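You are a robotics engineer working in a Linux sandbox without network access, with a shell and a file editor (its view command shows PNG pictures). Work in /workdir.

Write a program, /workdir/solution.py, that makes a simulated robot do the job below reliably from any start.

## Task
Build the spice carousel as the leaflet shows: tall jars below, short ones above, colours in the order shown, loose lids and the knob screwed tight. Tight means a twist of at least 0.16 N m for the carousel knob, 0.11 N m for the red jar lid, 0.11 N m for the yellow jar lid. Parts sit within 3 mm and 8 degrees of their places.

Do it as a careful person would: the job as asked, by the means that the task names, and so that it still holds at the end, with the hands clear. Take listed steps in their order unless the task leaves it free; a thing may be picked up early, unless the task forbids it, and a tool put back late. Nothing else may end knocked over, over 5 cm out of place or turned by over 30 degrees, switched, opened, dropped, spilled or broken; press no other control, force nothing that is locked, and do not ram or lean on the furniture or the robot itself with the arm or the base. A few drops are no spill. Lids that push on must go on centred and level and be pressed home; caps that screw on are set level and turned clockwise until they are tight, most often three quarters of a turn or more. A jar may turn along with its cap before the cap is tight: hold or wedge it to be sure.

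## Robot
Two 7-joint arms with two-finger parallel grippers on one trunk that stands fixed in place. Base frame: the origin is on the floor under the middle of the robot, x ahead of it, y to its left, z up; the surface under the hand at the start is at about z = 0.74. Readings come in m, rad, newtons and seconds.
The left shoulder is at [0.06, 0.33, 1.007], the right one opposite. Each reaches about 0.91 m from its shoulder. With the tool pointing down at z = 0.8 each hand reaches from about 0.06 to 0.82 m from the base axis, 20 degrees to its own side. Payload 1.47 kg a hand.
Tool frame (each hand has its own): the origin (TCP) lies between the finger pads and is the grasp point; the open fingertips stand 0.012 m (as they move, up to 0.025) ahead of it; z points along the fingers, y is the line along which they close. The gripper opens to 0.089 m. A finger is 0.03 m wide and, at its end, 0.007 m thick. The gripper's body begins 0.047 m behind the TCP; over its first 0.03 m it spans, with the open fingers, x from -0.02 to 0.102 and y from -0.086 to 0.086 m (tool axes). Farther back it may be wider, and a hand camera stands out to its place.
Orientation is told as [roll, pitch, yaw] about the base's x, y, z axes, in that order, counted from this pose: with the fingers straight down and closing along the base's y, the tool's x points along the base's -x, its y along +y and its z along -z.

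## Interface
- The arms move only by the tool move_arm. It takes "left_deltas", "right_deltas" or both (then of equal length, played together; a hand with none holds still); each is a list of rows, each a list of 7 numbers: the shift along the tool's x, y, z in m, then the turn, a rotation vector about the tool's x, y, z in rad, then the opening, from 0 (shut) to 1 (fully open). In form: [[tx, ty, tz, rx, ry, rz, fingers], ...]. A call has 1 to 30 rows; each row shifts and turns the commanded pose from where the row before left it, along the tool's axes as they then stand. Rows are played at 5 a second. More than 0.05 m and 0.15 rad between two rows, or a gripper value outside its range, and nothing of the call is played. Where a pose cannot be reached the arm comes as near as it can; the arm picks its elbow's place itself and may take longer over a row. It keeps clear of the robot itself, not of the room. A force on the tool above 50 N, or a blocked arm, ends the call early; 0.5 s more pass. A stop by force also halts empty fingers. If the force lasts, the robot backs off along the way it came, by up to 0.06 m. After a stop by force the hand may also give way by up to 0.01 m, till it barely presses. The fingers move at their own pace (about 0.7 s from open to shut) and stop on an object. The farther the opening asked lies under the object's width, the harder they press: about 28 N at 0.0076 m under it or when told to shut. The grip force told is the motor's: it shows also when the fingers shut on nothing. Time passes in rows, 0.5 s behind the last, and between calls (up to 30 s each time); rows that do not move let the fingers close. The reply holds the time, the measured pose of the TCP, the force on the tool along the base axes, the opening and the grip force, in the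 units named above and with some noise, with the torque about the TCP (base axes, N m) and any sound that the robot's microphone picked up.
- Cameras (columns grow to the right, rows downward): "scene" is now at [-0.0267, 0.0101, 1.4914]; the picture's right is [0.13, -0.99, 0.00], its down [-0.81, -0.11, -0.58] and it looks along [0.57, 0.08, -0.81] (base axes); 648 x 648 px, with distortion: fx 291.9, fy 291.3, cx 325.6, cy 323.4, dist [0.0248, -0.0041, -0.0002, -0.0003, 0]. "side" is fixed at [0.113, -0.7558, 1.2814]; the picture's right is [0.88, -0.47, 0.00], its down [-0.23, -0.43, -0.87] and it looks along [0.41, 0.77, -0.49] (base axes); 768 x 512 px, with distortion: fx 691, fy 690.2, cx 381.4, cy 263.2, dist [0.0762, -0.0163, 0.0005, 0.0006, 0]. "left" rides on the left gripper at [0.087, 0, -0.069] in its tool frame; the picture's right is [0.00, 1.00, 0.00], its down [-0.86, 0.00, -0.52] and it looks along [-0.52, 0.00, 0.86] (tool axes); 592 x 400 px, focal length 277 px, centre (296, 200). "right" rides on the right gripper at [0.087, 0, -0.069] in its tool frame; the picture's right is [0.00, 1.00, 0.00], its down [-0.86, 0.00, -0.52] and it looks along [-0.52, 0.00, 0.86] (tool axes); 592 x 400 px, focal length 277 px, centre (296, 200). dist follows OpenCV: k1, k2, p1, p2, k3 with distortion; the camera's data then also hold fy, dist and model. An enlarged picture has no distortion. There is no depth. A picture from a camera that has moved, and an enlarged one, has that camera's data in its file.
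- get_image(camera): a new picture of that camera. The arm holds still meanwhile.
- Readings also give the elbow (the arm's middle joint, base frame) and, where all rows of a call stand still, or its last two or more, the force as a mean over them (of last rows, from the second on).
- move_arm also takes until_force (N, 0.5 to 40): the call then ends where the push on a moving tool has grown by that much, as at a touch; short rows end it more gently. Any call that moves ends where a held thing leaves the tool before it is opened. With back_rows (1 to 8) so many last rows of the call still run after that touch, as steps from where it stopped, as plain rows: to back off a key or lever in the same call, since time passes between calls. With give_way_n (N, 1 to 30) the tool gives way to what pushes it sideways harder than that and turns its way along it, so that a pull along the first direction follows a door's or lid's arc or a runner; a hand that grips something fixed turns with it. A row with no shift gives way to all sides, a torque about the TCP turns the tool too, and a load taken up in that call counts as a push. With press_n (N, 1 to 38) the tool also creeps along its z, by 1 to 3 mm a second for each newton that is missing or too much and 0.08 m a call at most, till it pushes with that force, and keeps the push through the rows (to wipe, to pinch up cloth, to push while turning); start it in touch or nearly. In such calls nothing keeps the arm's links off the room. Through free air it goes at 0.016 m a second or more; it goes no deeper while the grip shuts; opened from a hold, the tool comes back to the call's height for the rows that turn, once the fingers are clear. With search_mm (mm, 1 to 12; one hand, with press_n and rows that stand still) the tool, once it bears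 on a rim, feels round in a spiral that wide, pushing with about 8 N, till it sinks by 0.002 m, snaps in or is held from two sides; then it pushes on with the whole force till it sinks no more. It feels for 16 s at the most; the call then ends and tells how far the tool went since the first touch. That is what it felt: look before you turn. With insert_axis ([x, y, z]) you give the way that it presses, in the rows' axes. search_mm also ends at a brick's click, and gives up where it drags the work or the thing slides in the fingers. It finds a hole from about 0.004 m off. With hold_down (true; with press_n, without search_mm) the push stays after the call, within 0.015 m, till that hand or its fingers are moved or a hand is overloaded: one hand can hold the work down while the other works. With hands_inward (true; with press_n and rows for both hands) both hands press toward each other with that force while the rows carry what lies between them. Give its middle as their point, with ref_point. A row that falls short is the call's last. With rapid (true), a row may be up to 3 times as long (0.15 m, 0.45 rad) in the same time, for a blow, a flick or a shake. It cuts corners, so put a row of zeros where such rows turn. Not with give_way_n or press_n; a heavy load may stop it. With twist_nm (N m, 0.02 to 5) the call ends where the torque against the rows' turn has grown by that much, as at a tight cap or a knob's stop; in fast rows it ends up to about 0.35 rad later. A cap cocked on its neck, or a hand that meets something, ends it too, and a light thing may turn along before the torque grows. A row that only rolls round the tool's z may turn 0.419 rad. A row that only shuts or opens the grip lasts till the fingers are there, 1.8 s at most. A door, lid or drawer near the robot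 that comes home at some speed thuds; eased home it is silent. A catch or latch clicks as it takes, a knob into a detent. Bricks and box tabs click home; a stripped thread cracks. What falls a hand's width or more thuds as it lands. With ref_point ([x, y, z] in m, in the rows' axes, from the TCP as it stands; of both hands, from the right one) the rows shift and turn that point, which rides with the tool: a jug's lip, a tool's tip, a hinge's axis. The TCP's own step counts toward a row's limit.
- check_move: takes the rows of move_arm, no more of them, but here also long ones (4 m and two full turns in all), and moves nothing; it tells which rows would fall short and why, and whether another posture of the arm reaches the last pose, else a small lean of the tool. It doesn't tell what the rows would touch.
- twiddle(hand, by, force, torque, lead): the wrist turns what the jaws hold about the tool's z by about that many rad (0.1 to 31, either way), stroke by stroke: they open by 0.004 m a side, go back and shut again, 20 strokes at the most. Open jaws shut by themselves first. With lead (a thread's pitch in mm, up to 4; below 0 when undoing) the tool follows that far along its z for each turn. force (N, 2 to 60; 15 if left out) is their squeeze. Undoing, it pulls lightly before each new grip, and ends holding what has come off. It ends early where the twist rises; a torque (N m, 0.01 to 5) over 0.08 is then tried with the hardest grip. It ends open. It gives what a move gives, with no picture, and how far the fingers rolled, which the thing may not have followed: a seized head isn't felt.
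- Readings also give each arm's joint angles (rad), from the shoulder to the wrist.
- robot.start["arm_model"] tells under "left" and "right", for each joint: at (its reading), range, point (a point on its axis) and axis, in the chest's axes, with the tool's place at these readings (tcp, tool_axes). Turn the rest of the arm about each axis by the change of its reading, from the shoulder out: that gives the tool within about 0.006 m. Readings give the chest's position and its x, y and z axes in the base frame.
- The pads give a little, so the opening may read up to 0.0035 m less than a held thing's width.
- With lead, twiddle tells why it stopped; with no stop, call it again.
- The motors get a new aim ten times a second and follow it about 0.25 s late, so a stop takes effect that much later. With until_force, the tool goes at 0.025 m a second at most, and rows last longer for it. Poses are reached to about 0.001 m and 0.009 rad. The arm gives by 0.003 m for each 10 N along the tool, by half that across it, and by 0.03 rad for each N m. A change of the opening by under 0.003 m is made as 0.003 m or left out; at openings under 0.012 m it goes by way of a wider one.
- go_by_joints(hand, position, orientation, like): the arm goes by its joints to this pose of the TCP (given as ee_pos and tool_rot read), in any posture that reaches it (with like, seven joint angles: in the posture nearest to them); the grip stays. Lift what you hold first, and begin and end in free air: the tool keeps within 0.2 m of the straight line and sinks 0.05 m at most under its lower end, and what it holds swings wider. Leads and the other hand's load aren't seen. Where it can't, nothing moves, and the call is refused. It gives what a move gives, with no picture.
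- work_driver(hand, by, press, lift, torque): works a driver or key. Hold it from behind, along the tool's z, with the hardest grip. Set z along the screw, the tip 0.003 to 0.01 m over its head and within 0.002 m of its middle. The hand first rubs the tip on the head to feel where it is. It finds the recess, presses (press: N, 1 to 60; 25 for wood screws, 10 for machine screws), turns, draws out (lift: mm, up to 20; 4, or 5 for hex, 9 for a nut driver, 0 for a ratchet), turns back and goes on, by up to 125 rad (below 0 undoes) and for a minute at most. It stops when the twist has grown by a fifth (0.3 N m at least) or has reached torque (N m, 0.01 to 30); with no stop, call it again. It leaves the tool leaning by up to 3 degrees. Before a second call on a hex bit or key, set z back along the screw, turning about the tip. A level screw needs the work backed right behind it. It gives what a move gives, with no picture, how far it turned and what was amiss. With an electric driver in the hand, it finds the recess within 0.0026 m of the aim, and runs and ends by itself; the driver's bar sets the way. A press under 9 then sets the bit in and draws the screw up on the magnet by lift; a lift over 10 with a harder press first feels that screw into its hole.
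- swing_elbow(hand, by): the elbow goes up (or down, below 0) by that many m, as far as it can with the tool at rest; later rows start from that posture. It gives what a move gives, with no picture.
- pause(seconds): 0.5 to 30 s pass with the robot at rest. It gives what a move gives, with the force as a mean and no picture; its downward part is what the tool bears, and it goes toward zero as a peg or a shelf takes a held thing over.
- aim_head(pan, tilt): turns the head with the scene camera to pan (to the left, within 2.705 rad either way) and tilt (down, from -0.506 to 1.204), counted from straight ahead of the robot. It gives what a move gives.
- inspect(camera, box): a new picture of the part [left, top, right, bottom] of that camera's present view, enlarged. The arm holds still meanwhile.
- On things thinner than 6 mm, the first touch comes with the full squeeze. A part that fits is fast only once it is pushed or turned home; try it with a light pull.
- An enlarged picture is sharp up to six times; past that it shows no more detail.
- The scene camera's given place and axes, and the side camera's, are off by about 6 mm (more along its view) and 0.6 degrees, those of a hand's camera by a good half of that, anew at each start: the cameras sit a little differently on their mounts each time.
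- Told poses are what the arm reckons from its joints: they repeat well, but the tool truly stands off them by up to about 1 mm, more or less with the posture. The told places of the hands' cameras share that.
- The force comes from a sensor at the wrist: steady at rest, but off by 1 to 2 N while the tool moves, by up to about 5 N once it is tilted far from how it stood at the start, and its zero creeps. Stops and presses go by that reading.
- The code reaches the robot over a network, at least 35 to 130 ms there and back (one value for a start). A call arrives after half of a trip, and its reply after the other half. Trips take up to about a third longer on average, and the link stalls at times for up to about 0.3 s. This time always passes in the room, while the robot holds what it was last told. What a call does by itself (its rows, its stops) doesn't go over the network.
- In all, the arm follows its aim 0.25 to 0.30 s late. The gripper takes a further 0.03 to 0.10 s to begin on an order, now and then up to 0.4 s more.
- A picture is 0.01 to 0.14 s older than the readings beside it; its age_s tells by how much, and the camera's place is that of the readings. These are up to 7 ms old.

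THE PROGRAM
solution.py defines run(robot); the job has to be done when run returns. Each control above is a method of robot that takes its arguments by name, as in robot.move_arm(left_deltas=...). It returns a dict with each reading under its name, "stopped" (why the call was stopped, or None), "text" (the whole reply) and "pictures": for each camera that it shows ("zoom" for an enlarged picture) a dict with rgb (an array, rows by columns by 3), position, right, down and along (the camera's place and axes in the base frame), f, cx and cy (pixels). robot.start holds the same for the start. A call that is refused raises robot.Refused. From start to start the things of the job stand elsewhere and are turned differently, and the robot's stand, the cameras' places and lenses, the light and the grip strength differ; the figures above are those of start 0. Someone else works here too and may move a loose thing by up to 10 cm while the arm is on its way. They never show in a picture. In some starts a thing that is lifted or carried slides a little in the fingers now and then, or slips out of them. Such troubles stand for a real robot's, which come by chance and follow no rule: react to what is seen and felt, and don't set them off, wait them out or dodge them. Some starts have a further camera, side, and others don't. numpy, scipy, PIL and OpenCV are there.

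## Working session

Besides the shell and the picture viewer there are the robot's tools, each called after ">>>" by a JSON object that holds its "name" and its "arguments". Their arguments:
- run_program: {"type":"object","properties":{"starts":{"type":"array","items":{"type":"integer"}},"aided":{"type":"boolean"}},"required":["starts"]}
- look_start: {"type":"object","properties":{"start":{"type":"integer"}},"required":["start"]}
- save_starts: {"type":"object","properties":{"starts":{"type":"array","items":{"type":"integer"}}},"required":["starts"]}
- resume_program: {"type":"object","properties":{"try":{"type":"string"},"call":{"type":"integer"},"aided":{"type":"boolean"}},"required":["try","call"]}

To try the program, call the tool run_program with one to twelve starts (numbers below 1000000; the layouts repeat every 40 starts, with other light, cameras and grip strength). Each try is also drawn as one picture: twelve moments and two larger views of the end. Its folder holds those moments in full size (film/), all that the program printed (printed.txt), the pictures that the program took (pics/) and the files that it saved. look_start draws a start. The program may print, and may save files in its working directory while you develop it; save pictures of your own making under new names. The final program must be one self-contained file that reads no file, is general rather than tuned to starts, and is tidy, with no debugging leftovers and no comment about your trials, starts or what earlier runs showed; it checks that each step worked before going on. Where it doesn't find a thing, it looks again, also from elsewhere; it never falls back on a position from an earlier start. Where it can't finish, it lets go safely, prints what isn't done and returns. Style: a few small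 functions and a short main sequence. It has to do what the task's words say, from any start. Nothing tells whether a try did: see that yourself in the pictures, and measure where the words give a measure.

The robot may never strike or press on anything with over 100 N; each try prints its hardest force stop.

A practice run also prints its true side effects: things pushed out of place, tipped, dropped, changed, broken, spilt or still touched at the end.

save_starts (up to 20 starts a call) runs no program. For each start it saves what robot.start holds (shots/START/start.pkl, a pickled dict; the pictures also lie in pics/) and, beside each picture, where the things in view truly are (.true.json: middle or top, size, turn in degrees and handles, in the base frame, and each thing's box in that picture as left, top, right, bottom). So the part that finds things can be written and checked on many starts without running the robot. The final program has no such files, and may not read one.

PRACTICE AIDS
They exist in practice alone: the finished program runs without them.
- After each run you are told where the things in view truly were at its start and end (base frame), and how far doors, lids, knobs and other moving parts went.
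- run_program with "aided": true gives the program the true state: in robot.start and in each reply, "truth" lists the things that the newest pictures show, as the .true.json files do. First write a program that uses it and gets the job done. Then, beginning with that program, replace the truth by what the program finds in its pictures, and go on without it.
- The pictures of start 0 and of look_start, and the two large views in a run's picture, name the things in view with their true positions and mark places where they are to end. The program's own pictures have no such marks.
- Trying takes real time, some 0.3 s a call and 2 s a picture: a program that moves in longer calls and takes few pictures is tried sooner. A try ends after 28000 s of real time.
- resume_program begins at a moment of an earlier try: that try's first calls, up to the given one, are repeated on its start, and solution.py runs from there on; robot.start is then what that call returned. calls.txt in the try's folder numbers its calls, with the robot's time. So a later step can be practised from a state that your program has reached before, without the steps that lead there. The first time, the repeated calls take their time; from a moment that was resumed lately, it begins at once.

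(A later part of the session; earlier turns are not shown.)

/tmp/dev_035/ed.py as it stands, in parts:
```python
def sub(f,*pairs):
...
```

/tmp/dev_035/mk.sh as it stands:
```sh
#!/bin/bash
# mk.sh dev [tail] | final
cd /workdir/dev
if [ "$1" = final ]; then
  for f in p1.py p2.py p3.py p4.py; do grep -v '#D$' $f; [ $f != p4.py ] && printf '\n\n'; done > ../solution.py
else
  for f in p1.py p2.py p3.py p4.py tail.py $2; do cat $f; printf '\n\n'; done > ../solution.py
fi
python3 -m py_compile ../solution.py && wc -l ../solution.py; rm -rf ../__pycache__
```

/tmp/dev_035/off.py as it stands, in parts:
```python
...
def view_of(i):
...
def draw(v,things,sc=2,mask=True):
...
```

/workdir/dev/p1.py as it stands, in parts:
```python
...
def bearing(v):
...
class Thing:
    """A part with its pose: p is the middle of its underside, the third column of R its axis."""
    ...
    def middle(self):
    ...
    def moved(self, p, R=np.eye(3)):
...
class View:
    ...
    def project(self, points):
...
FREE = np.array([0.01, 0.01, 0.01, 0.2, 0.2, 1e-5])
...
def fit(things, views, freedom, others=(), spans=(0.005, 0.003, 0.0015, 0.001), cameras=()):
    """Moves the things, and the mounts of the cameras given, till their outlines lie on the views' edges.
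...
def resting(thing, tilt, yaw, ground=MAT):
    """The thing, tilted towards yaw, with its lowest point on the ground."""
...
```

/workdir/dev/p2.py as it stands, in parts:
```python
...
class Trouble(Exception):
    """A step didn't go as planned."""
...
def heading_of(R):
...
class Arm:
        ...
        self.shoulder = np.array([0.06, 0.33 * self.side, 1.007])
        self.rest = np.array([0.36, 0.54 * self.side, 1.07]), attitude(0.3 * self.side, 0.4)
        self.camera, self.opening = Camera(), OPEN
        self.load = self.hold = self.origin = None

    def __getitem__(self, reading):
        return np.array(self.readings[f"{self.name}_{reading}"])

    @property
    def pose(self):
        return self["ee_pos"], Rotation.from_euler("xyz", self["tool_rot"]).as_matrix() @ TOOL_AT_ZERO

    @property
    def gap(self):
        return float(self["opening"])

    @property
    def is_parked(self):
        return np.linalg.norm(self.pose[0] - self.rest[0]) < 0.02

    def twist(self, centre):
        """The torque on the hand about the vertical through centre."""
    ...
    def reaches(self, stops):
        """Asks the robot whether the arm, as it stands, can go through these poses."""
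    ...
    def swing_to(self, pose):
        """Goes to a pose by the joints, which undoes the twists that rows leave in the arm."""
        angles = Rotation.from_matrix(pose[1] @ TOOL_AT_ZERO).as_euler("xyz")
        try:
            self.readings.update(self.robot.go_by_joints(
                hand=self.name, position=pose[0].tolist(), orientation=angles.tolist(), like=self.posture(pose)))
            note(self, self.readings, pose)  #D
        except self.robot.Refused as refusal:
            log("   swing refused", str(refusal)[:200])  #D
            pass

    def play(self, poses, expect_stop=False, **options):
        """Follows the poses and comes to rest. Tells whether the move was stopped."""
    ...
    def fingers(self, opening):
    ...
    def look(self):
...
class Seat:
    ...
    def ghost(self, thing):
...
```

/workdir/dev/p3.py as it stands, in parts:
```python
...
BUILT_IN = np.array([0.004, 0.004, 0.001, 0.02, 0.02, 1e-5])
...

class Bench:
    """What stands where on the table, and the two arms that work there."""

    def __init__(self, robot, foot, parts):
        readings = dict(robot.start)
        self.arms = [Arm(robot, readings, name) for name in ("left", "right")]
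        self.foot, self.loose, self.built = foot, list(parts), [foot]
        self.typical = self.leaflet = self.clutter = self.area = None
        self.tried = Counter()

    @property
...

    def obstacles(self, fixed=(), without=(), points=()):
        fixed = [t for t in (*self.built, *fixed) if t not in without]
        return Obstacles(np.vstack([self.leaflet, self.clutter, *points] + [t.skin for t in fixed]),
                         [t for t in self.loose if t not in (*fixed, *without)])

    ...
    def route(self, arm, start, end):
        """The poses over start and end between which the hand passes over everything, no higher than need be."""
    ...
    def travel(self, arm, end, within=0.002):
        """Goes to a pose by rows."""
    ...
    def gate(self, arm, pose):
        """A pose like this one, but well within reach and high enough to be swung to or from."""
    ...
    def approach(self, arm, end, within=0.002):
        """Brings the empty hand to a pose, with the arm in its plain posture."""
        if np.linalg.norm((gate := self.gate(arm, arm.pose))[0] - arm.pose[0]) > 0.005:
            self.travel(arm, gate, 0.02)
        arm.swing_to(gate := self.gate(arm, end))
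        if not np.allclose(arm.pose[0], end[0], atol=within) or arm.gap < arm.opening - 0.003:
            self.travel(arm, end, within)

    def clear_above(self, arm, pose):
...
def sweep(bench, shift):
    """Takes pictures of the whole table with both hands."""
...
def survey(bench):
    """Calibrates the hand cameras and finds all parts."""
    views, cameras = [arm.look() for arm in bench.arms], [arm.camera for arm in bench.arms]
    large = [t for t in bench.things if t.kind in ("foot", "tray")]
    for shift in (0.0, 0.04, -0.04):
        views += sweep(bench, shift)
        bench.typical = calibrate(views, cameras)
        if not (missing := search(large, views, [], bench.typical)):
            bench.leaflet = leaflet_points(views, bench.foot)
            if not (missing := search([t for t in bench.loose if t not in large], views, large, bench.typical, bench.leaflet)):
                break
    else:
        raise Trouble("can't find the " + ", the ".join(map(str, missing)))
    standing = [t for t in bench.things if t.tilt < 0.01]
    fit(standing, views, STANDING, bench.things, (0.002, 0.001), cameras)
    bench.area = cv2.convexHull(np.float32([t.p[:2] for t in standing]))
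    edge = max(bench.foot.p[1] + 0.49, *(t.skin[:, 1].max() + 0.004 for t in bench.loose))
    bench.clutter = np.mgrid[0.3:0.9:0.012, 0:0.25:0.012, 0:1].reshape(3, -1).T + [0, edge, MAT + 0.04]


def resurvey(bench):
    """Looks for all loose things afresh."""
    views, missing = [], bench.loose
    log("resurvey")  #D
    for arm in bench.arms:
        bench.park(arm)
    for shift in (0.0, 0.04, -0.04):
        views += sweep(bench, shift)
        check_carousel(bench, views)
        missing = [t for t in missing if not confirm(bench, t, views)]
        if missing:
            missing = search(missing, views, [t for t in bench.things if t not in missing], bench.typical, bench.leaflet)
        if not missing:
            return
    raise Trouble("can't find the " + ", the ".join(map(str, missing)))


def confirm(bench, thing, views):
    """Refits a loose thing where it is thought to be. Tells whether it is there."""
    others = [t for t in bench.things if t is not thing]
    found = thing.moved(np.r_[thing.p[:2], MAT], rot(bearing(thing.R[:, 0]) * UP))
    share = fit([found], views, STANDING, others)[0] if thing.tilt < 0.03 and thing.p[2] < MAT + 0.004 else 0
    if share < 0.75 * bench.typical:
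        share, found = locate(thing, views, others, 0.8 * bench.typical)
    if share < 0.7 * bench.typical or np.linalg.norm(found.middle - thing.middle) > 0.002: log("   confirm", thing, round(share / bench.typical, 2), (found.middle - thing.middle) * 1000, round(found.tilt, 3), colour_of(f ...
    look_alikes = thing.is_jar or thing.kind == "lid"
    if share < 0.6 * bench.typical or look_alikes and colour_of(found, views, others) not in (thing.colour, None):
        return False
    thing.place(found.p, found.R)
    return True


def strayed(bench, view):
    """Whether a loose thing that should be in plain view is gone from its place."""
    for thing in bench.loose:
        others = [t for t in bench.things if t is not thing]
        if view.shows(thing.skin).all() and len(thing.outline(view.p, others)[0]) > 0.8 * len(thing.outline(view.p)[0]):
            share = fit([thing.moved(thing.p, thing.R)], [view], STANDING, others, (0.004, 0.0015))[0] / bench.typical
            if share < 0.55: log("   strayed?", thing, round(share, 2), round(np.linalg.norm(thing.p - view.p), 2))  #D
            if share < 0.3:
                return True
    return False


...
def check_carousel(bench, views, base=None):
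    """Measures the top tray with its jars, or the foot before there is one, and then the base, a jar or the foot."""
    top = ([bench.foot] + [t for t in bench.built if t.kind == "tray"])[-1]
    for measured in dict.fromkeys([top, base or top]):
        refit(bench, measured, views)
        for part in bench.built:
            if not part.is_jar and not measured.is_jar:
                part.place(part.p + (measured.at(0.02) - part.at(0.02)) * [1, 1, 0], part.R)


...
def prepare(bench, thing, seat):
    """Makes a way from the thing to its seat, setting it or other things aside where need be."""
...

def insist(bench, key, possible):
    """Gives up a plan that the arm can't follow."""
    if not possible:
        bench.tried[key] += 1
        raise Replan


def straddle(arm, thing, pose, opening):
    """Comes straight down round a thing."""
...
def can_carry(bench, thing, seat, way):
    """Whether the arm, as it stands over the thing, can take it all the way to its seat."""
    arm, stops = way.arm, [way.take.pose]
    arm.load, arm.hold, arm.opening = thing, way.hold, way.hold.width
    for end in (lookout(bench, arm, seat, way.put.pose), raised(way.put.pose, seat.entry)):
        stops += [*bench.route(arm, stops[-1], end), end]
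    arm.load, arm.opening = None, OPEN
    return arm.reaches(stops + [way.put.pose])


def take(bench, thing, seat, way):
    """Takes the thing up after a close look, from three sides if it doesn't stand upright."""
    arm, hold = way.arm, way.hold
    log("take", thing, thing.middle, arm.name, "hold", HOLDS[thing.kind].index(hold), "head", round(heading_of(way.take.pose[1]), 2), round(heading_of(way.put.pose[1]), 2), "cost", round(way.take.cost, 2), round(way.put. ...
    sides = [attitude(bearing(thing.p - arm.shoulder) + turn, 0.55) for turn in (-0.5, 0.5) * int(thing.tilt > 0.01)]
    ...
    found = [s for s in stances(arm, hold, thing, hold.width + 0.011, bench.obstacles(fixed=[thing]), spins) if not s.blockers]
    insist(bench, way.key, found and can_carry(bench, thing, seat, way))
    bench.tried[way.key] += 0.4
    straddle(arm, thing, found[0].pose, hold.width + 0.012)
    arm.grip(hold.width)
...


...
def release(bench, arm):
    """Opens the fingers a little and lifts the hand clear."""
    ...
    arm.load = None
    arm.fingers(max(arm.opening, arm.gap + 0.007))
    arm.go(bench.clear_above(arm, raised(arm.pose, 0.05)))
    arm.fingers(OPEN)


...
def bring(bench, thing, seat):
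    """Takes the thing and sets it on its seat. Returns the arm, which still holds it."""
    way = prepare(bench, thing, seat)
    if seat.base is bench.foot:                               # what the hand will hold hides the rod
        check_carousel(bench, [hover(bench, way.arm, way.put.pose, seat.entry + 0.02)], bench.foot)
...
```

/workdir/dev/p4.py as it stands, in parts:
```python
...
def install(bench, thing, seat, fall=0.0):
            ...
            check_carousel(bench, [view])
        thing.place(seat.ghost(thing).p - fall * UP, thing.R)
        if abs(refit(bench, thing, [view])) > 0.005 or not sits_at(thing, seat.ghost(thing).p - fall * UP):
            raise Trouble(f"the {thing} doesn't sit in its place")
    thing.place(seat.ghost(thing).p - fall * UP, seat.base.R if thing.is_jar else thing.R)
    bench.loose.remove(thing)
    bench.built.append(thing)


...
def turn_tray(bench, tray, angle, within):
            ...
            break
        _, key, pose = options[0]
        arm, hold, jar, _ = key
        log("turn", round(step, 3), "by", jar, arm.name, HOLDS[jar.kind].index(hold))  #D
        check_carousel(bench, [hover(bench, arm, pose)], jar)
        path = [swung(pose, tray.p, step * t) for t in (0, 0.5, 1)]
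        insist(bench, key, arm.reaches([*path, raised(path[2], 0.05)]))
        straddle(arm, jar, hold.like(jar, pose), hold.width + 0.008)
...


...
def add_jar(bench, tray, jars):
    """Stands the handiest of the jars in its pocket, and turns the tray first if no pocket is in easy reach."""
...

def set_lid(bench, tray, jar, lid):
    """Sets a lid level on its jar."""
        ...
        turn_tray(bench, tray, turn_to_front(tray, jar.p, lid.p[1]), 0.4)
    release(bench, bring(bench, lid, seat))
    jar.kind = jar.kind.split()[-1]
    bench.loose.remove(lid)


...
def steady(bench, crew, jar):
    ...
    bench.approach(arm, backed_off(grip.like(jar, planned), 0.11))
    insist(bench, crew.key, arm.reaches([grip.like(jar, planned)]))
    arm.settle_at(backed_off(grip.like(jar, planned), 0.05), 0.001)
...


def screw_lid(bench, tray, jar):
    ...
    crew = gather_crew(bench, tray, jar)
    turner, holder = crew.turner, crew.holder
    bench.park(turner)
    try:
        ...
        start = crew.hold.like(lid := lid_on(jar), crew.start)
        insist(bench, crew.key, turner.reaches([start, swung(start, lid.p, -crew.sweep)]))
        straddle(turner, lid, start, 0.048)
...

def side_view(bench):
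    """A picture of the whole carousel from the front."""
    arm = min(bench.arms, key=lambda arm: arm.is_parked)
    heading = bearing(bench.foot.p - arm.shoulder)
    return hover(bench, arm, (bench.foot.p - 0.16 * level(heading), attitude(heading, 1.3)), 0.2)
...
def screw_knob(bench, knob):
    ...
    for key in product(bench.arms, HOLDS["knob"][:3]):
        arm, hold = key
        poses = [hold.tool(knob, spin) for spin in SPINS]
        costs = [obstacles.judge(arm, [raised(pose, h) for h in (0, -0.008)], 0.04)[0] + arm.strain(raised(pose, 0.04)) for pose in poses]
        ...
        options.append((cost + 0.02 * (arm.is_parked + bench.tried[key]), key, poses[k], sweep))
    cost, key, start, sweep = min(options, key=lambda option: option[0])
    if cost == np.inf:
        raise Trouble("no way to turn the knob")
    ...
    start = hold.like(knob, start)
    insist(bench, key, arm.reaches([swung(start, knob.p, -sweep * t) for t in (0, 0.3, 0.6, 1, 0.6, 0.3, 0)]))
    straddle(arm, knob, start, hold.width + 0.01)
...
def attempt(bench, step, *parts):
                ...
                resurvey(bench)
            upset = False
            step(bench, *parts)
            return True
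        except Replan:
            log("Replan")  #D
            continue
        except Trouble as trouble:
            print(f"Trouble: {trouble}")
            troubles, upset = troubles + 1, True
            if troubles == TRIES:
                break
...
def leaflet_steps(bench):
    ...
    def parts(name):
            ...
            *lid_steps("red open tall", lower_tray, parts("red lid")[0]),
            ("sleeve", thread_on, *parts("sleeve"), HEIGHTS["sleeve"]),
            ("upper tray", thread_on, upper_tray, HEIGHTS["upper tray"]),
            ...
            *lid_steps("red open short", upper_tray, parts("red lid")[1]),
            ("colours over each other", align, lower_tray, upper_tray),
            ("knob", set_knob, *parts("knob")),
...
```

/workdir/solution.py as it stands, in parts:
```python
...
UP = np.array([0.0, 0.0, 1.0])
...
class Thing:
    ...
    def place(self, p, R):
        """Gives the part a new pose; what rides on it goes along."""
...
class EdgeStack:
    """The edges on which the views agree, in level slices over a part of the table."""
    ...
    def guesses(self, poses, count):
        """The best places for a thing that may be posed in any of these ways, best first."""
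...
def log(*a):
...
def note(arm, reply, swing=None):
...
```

View /workdir/a.png

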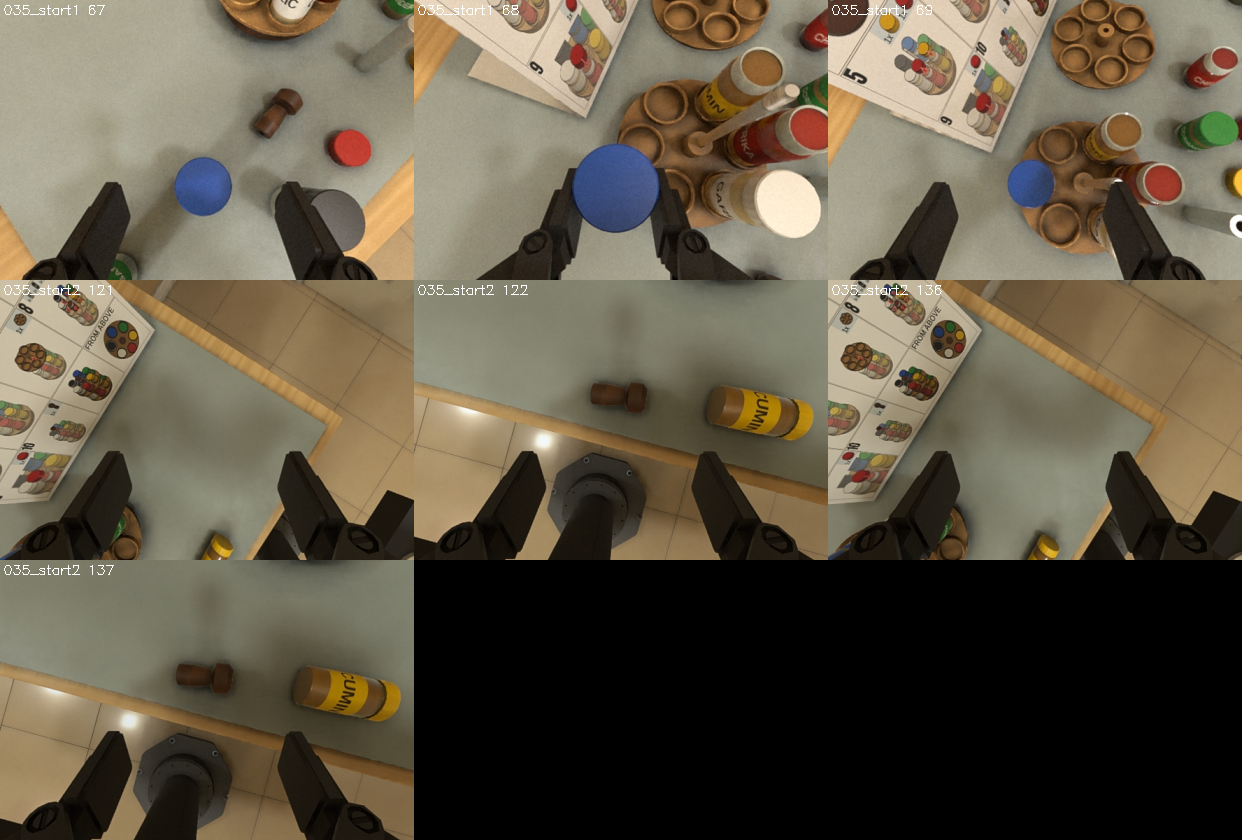

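```bash
cd /workdir/dev; cat > e13.py <<'E'
from off import *
import off
off.RUN=glob.glob('/workdir/runs/035_start2')[0]
out=[]
k=resting(Thing('knob','wood'),1.47,0)
for i in (122,123,124):
    v=view_of(i)
    best=[]
    for yaw in np.arange(12)*np.pi/6:
        g=resting(Thing('knob','wood'),1.47,yaw); g=g.moved(g.p+np.r_[[.4394,.0024]-g.middle[:2],0],g.R)
        best.append((fit([g],[v],FREE,(),(.007,.004,.002,.001))[0],g))
    s,g=max(best,key=lambda b:b[0]); print(i,s,g.middle,g.tilt,bearing(g.R[:,2]))
    u=v.project(g.middle); im=draw(v,[g],5,False); x,y=(u*5).astype(int); out.append(im[max(y-200,0):max(y-200,0)+400,max(x-200,0):max(x-200,0)+400])
cv2.imwrite('../a.png',np.hstack(out))
E
python3 e13.py
```

```text
122 0.740508339621804 [0.4409 0.0033 0.7535] 1.495941382930961 -1.4084086655734966
123 0.7198385065252131 [0.4398 0.003  0.7549] 1.468068957575859 -1.4216099694134026
124 0.7449753150511323 [0.4399 0.0039 0.76  ] 1.436962077533849 -1.4225126300806474
```

View /workdir/a.png

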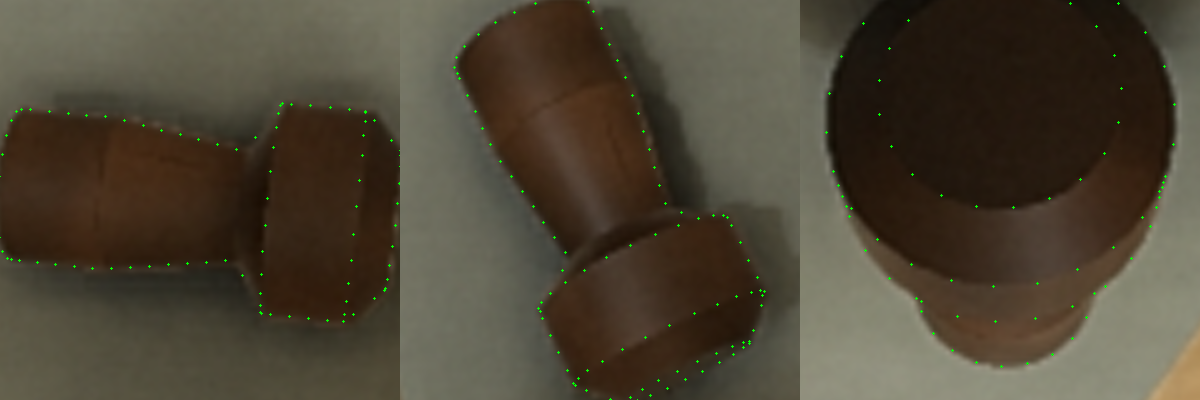

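```bash
cd /workdir/dev; cat ed.py; cat > e14.py <<'E'
from ed import *
sub('p2.py',
('''        """Goes to a pose by the joints, which undoes the twists that rows leave in the arm."""''','''        """Goes to a pose by the joints, which undoes the twists that rows leave in the arm. Tells whether it could."""'''),
('''            note(self, self.readings, pose)  #D
        except self.robot.Refused as refusal:
            log("   swing refused", str(refusal)[:200])  #D
            pass
''','''            note(self, self.readings, pose)  #D
        except self.robot.Refused:
            log("   swing refused", self.name, pose[0], round(heading_of(pose[1]), 2), pose[1][2])  #D
            return False
        return True
'''))
sub('p3.py',
('''        self.tried = Counter()
''','''        self.plan, self.tried = None, Counter()
'''),
('''    def obstacles(self, fixed''','''    @property
    def top(self):
        """The highest tray on the rod, or the foot before there is one."""
        return [t for t in self.built if t.kind in ("foot", "tray")][-1]

    def obstacles(self, fixed'''),
('''        arm.swing_to(gate := self.gate(arm, end))
        if not np.allclose(arm.pose[0], end[0], atol=within) or arm.gap < arm.opening - 0.003:
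            self.travel(arm, end, within)
''','''        if not arm.swing_to(gate := self.gate(arm, end)) and arm.swing_to(arm.rest):
            arm.swing_to(gate)
        if not np.allclose(arm.pose[0], end[0], atol=within) or arm.gap < arm.opening - 0.003:
            insist(end is arm.rest or arm.reaches([*self.route(arm, arm.pose, end), end]))
            self.travel(arm, end, within)
'''),
('''        views += sweep(bench, shift)
        check_carousel(bench, views)
        missing = [t for t in missing if not confirm(bench, t, views)]
''','''        views += sweep(bench, shift)
        find_carousel(bench, views)
        missing = [t for t in missing + fallen_jars(bench, views) if not confirm(bench, t, views)]
'''),
('''    views, missing = [], bench.loose
''','''    views, missing = [], list(bench.loose)
'''),
('''def confirm(bench, thing, views):''','''def find_carousel(bench, views):
    """Measures the carousel, and searches round its place if it isn't there."""
    try:
        check_carousel(bench, views)
    except Trouble:
        shifts = ((guess.p - bench.top.p) * [1, 1, 0] for guess in EdgeStack(views).guesses([bench.top], 20))
        shift = next((s for s in shifts if np.linalg.norm(s) < 0.12), 0)
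        log("   carousel moved", shift)  #D
        for part in bench.built:
            if not part.is_jar:
                part.place(part.p + shift, part.R)
        check_carousel(bench, views)


def fallen_jars(bench, views):
    """The jars that have left their pockets in the top tray. They count as loose again."""
    shares = {jar: fit([jar.moved(jar.p, jar.R)], views, BUILT_IN, [t for t in bench.things if t is not jar])[0]
              for jar in bench.top.riders}
    log("   riders", *(f"{j.colour} {s / bench.typical:.2f}" for j, s in shares.items()))  #D
    fallen = [jar for jar, share in shares.items() if share < 0.35 * bench.typical]
    for jar in fallen:
        bench.top.riders.remove(jar)
        bench.built.remove(jar)
        bench.loose.append(jar)
    return fallen


def confirm(bench, thing, views):'''),
('''    """Whether a loose thing that should be in plain view is gone from its place."""
    for thing in bench.loose:
''','''    """Whether a standing thing that should be in plain view is gone from its place."""
    for thing in (t for t in bench.loose if t.tilt < 0.01):
'''),
('''    top = ([bench.foot] + [t for t in bench.built if t.kind == "tray"])[-1]
    for measured in dict.fromkeys([top, base or top]):
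''','''    for measured in dict.fromkeys([bench.top, base or bench.top]):
'''),
('''def insist(bench, key, possible):
    """Gives up a plan that the arm can't follow."""
    if not possible:
        bench.tried[key] += 1
        raise Replan


''',''),
('''class Bench:''','''def insist(possible):
    """Gives up a plan that the arm can't follow."""
    if not possible:
        raise Replan


class Bench:'''),
('''    arm, hold = way.arm, way.hold
''','''    arm, hold, bench.plan = way.arm, way.hold, way.key
'''),
('''        resurvey(bench)
        raise Replan
''','''        resurvey(bench)
        bench.plan = None
        raise Replan
'''),
('''    insist(bench, way.key, found and can_carry(bench, thing, seat, way))
    bench.tried[way.key] += 0.4
''','''    insist(found and can_carry(bench, thing, seat, way))
'''),
('''    arm.fingers(max(arm.opening, arm.gap + 0.007))
''','''    arm.fingers(arm.opening or arm.gap + 0.007)
'''),
('''    way = prepare(bench, thing, seat)
    if seat.base''','''    bench.plan = (way := prepare(bench, thing, seat)).key
    if seat.base'''),
('''    arm.load, arm.hold, arm.opening = thing, way.hold, way.hold.width
''','''    arm.load, arm.hold, arm.opening = thing, way.hold, way.hold.width
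'''))
sub('p4.py',
('''        thing.place(seat.ghost(thing).p - fall * UP, thing.R)
        if abs''','''        thing.place(seat.ghost(thing).p - fall * UP, seat.base.R if thing.is_jar else thing.R)
        if abs'''),
('''        _, key, pose = options[0]
        arm, hold, jar, _ = key
''','''        _, bench.plan, pose = options[0]
        arm, hold, jar, _ = bench.plan
'''),
('insist(bench, key, arm.reaches([*path','insist(arm.reaches([*path'),
('''def set_lid(bench, tray, jar, lid):''','''def check_jars(bench, tray, jars):
    """Looks whether all jars still stand in the tray, and puts back those that don't."""
    resurvey(bench)
    while len(tray.riders) < len(jars):
        add_jar(bench, tray, jars)


def set_lid(bench, tray, jar, lid):'''),
('''    release(bench, bring(bench, lid, seat))
    jar.kind = jar.kind.split()[-1]
''','''    release(bench, arm := bring(bench, lid, seat))
    lid.place(seat.ghost(lid).p, jar.R)
    view, others = arm.look(), [t for t in bench.built if t is not jar]
    shares = [fit([t.moved(t.p, t.R)], [view], BUILT_IN, others)[0] for t in (lid, jar)]
    log("   lid on?", np.round(np.array(shares) / bench.typical, 2))  #D
    if shares[0] < 0.45 * bench.typical:
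        raise Trouble(f"the lid doesn't sit on the {jar}")
    jar.kind = jar.kind.split()[-1]
'''),
('insist(bench, crew.key, arm.reaches','insist(arm.reaches'),
('insist(bench, crew.key, turner.reaches','insist(turner.reaches'),
('''    turner, holder = crew.turner, crew.holder
''','''    turner, holder, bench.plan = crew.turner, crew.holder, crew.key
'''),
('''    cost, key, start, sweep = min(options, key=lambda option: option[0])
''','''    cost, bench.plan, start, sweep = min(options, key=lambda option: option[0])
'''),
('''    arm, hold = key
    log("knob"''','''    arm, hold = bench.plan
    log("knob"'''),
('insist(bench, key, arm.reaches([swung','insist(arm.reaches([swung'),
('''    arm = min(bench.arms, key=lambda arm: arm.is_parked)
''','''    bench.plan = arm = min(bench.arms, key=lambda arm: arm.is_parked + 2 * bench.tried[arm])
'''),
('''            upset = False
            step''','''            upset, bench.plan = False, None
            step'''),
('''            log("Replan")  #D
            continue
''','''            log("Replan")  #D
            bench.tried[bench.plan] += 1
'''),
('''            troubles, upset = troubles + 1, True
''','''            bench.tried[bench.plan] += 0.4
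            troubles, upset, bench.plan = troubles + 1, True, None
'''),
('''            ("sleeve", thread_on''','''            ("tall jars", check_jars, lower_tray, parts("tall")),
            ("sleeve", thread_on'''),
('''            ("colours over each other"''','''            ("short jars", check_jars, upper_tray, parts("short")),
            ("colours over each other"'''))
E
python3 e14.py && ./mk.sh dev; python3 -m pyflakes ../solution.py 2>/dev/null | head; nproc
```

```text
def sub(f,*pairs):
    s=open(f).read()
    for a,b in pairs:
        assert s.count(a)==1,(f,s.count(a),a)
        s=s.replace(a,b)
    open(f,'w').write(s)
def between(f,a,b,new):
    s=open(f).read(); i=s.index(a); j=s.index(b,i) if b else len(s)
    open(f,'w').write(s[:i]+new+s[j:])
1723 ../solution.py
2
```

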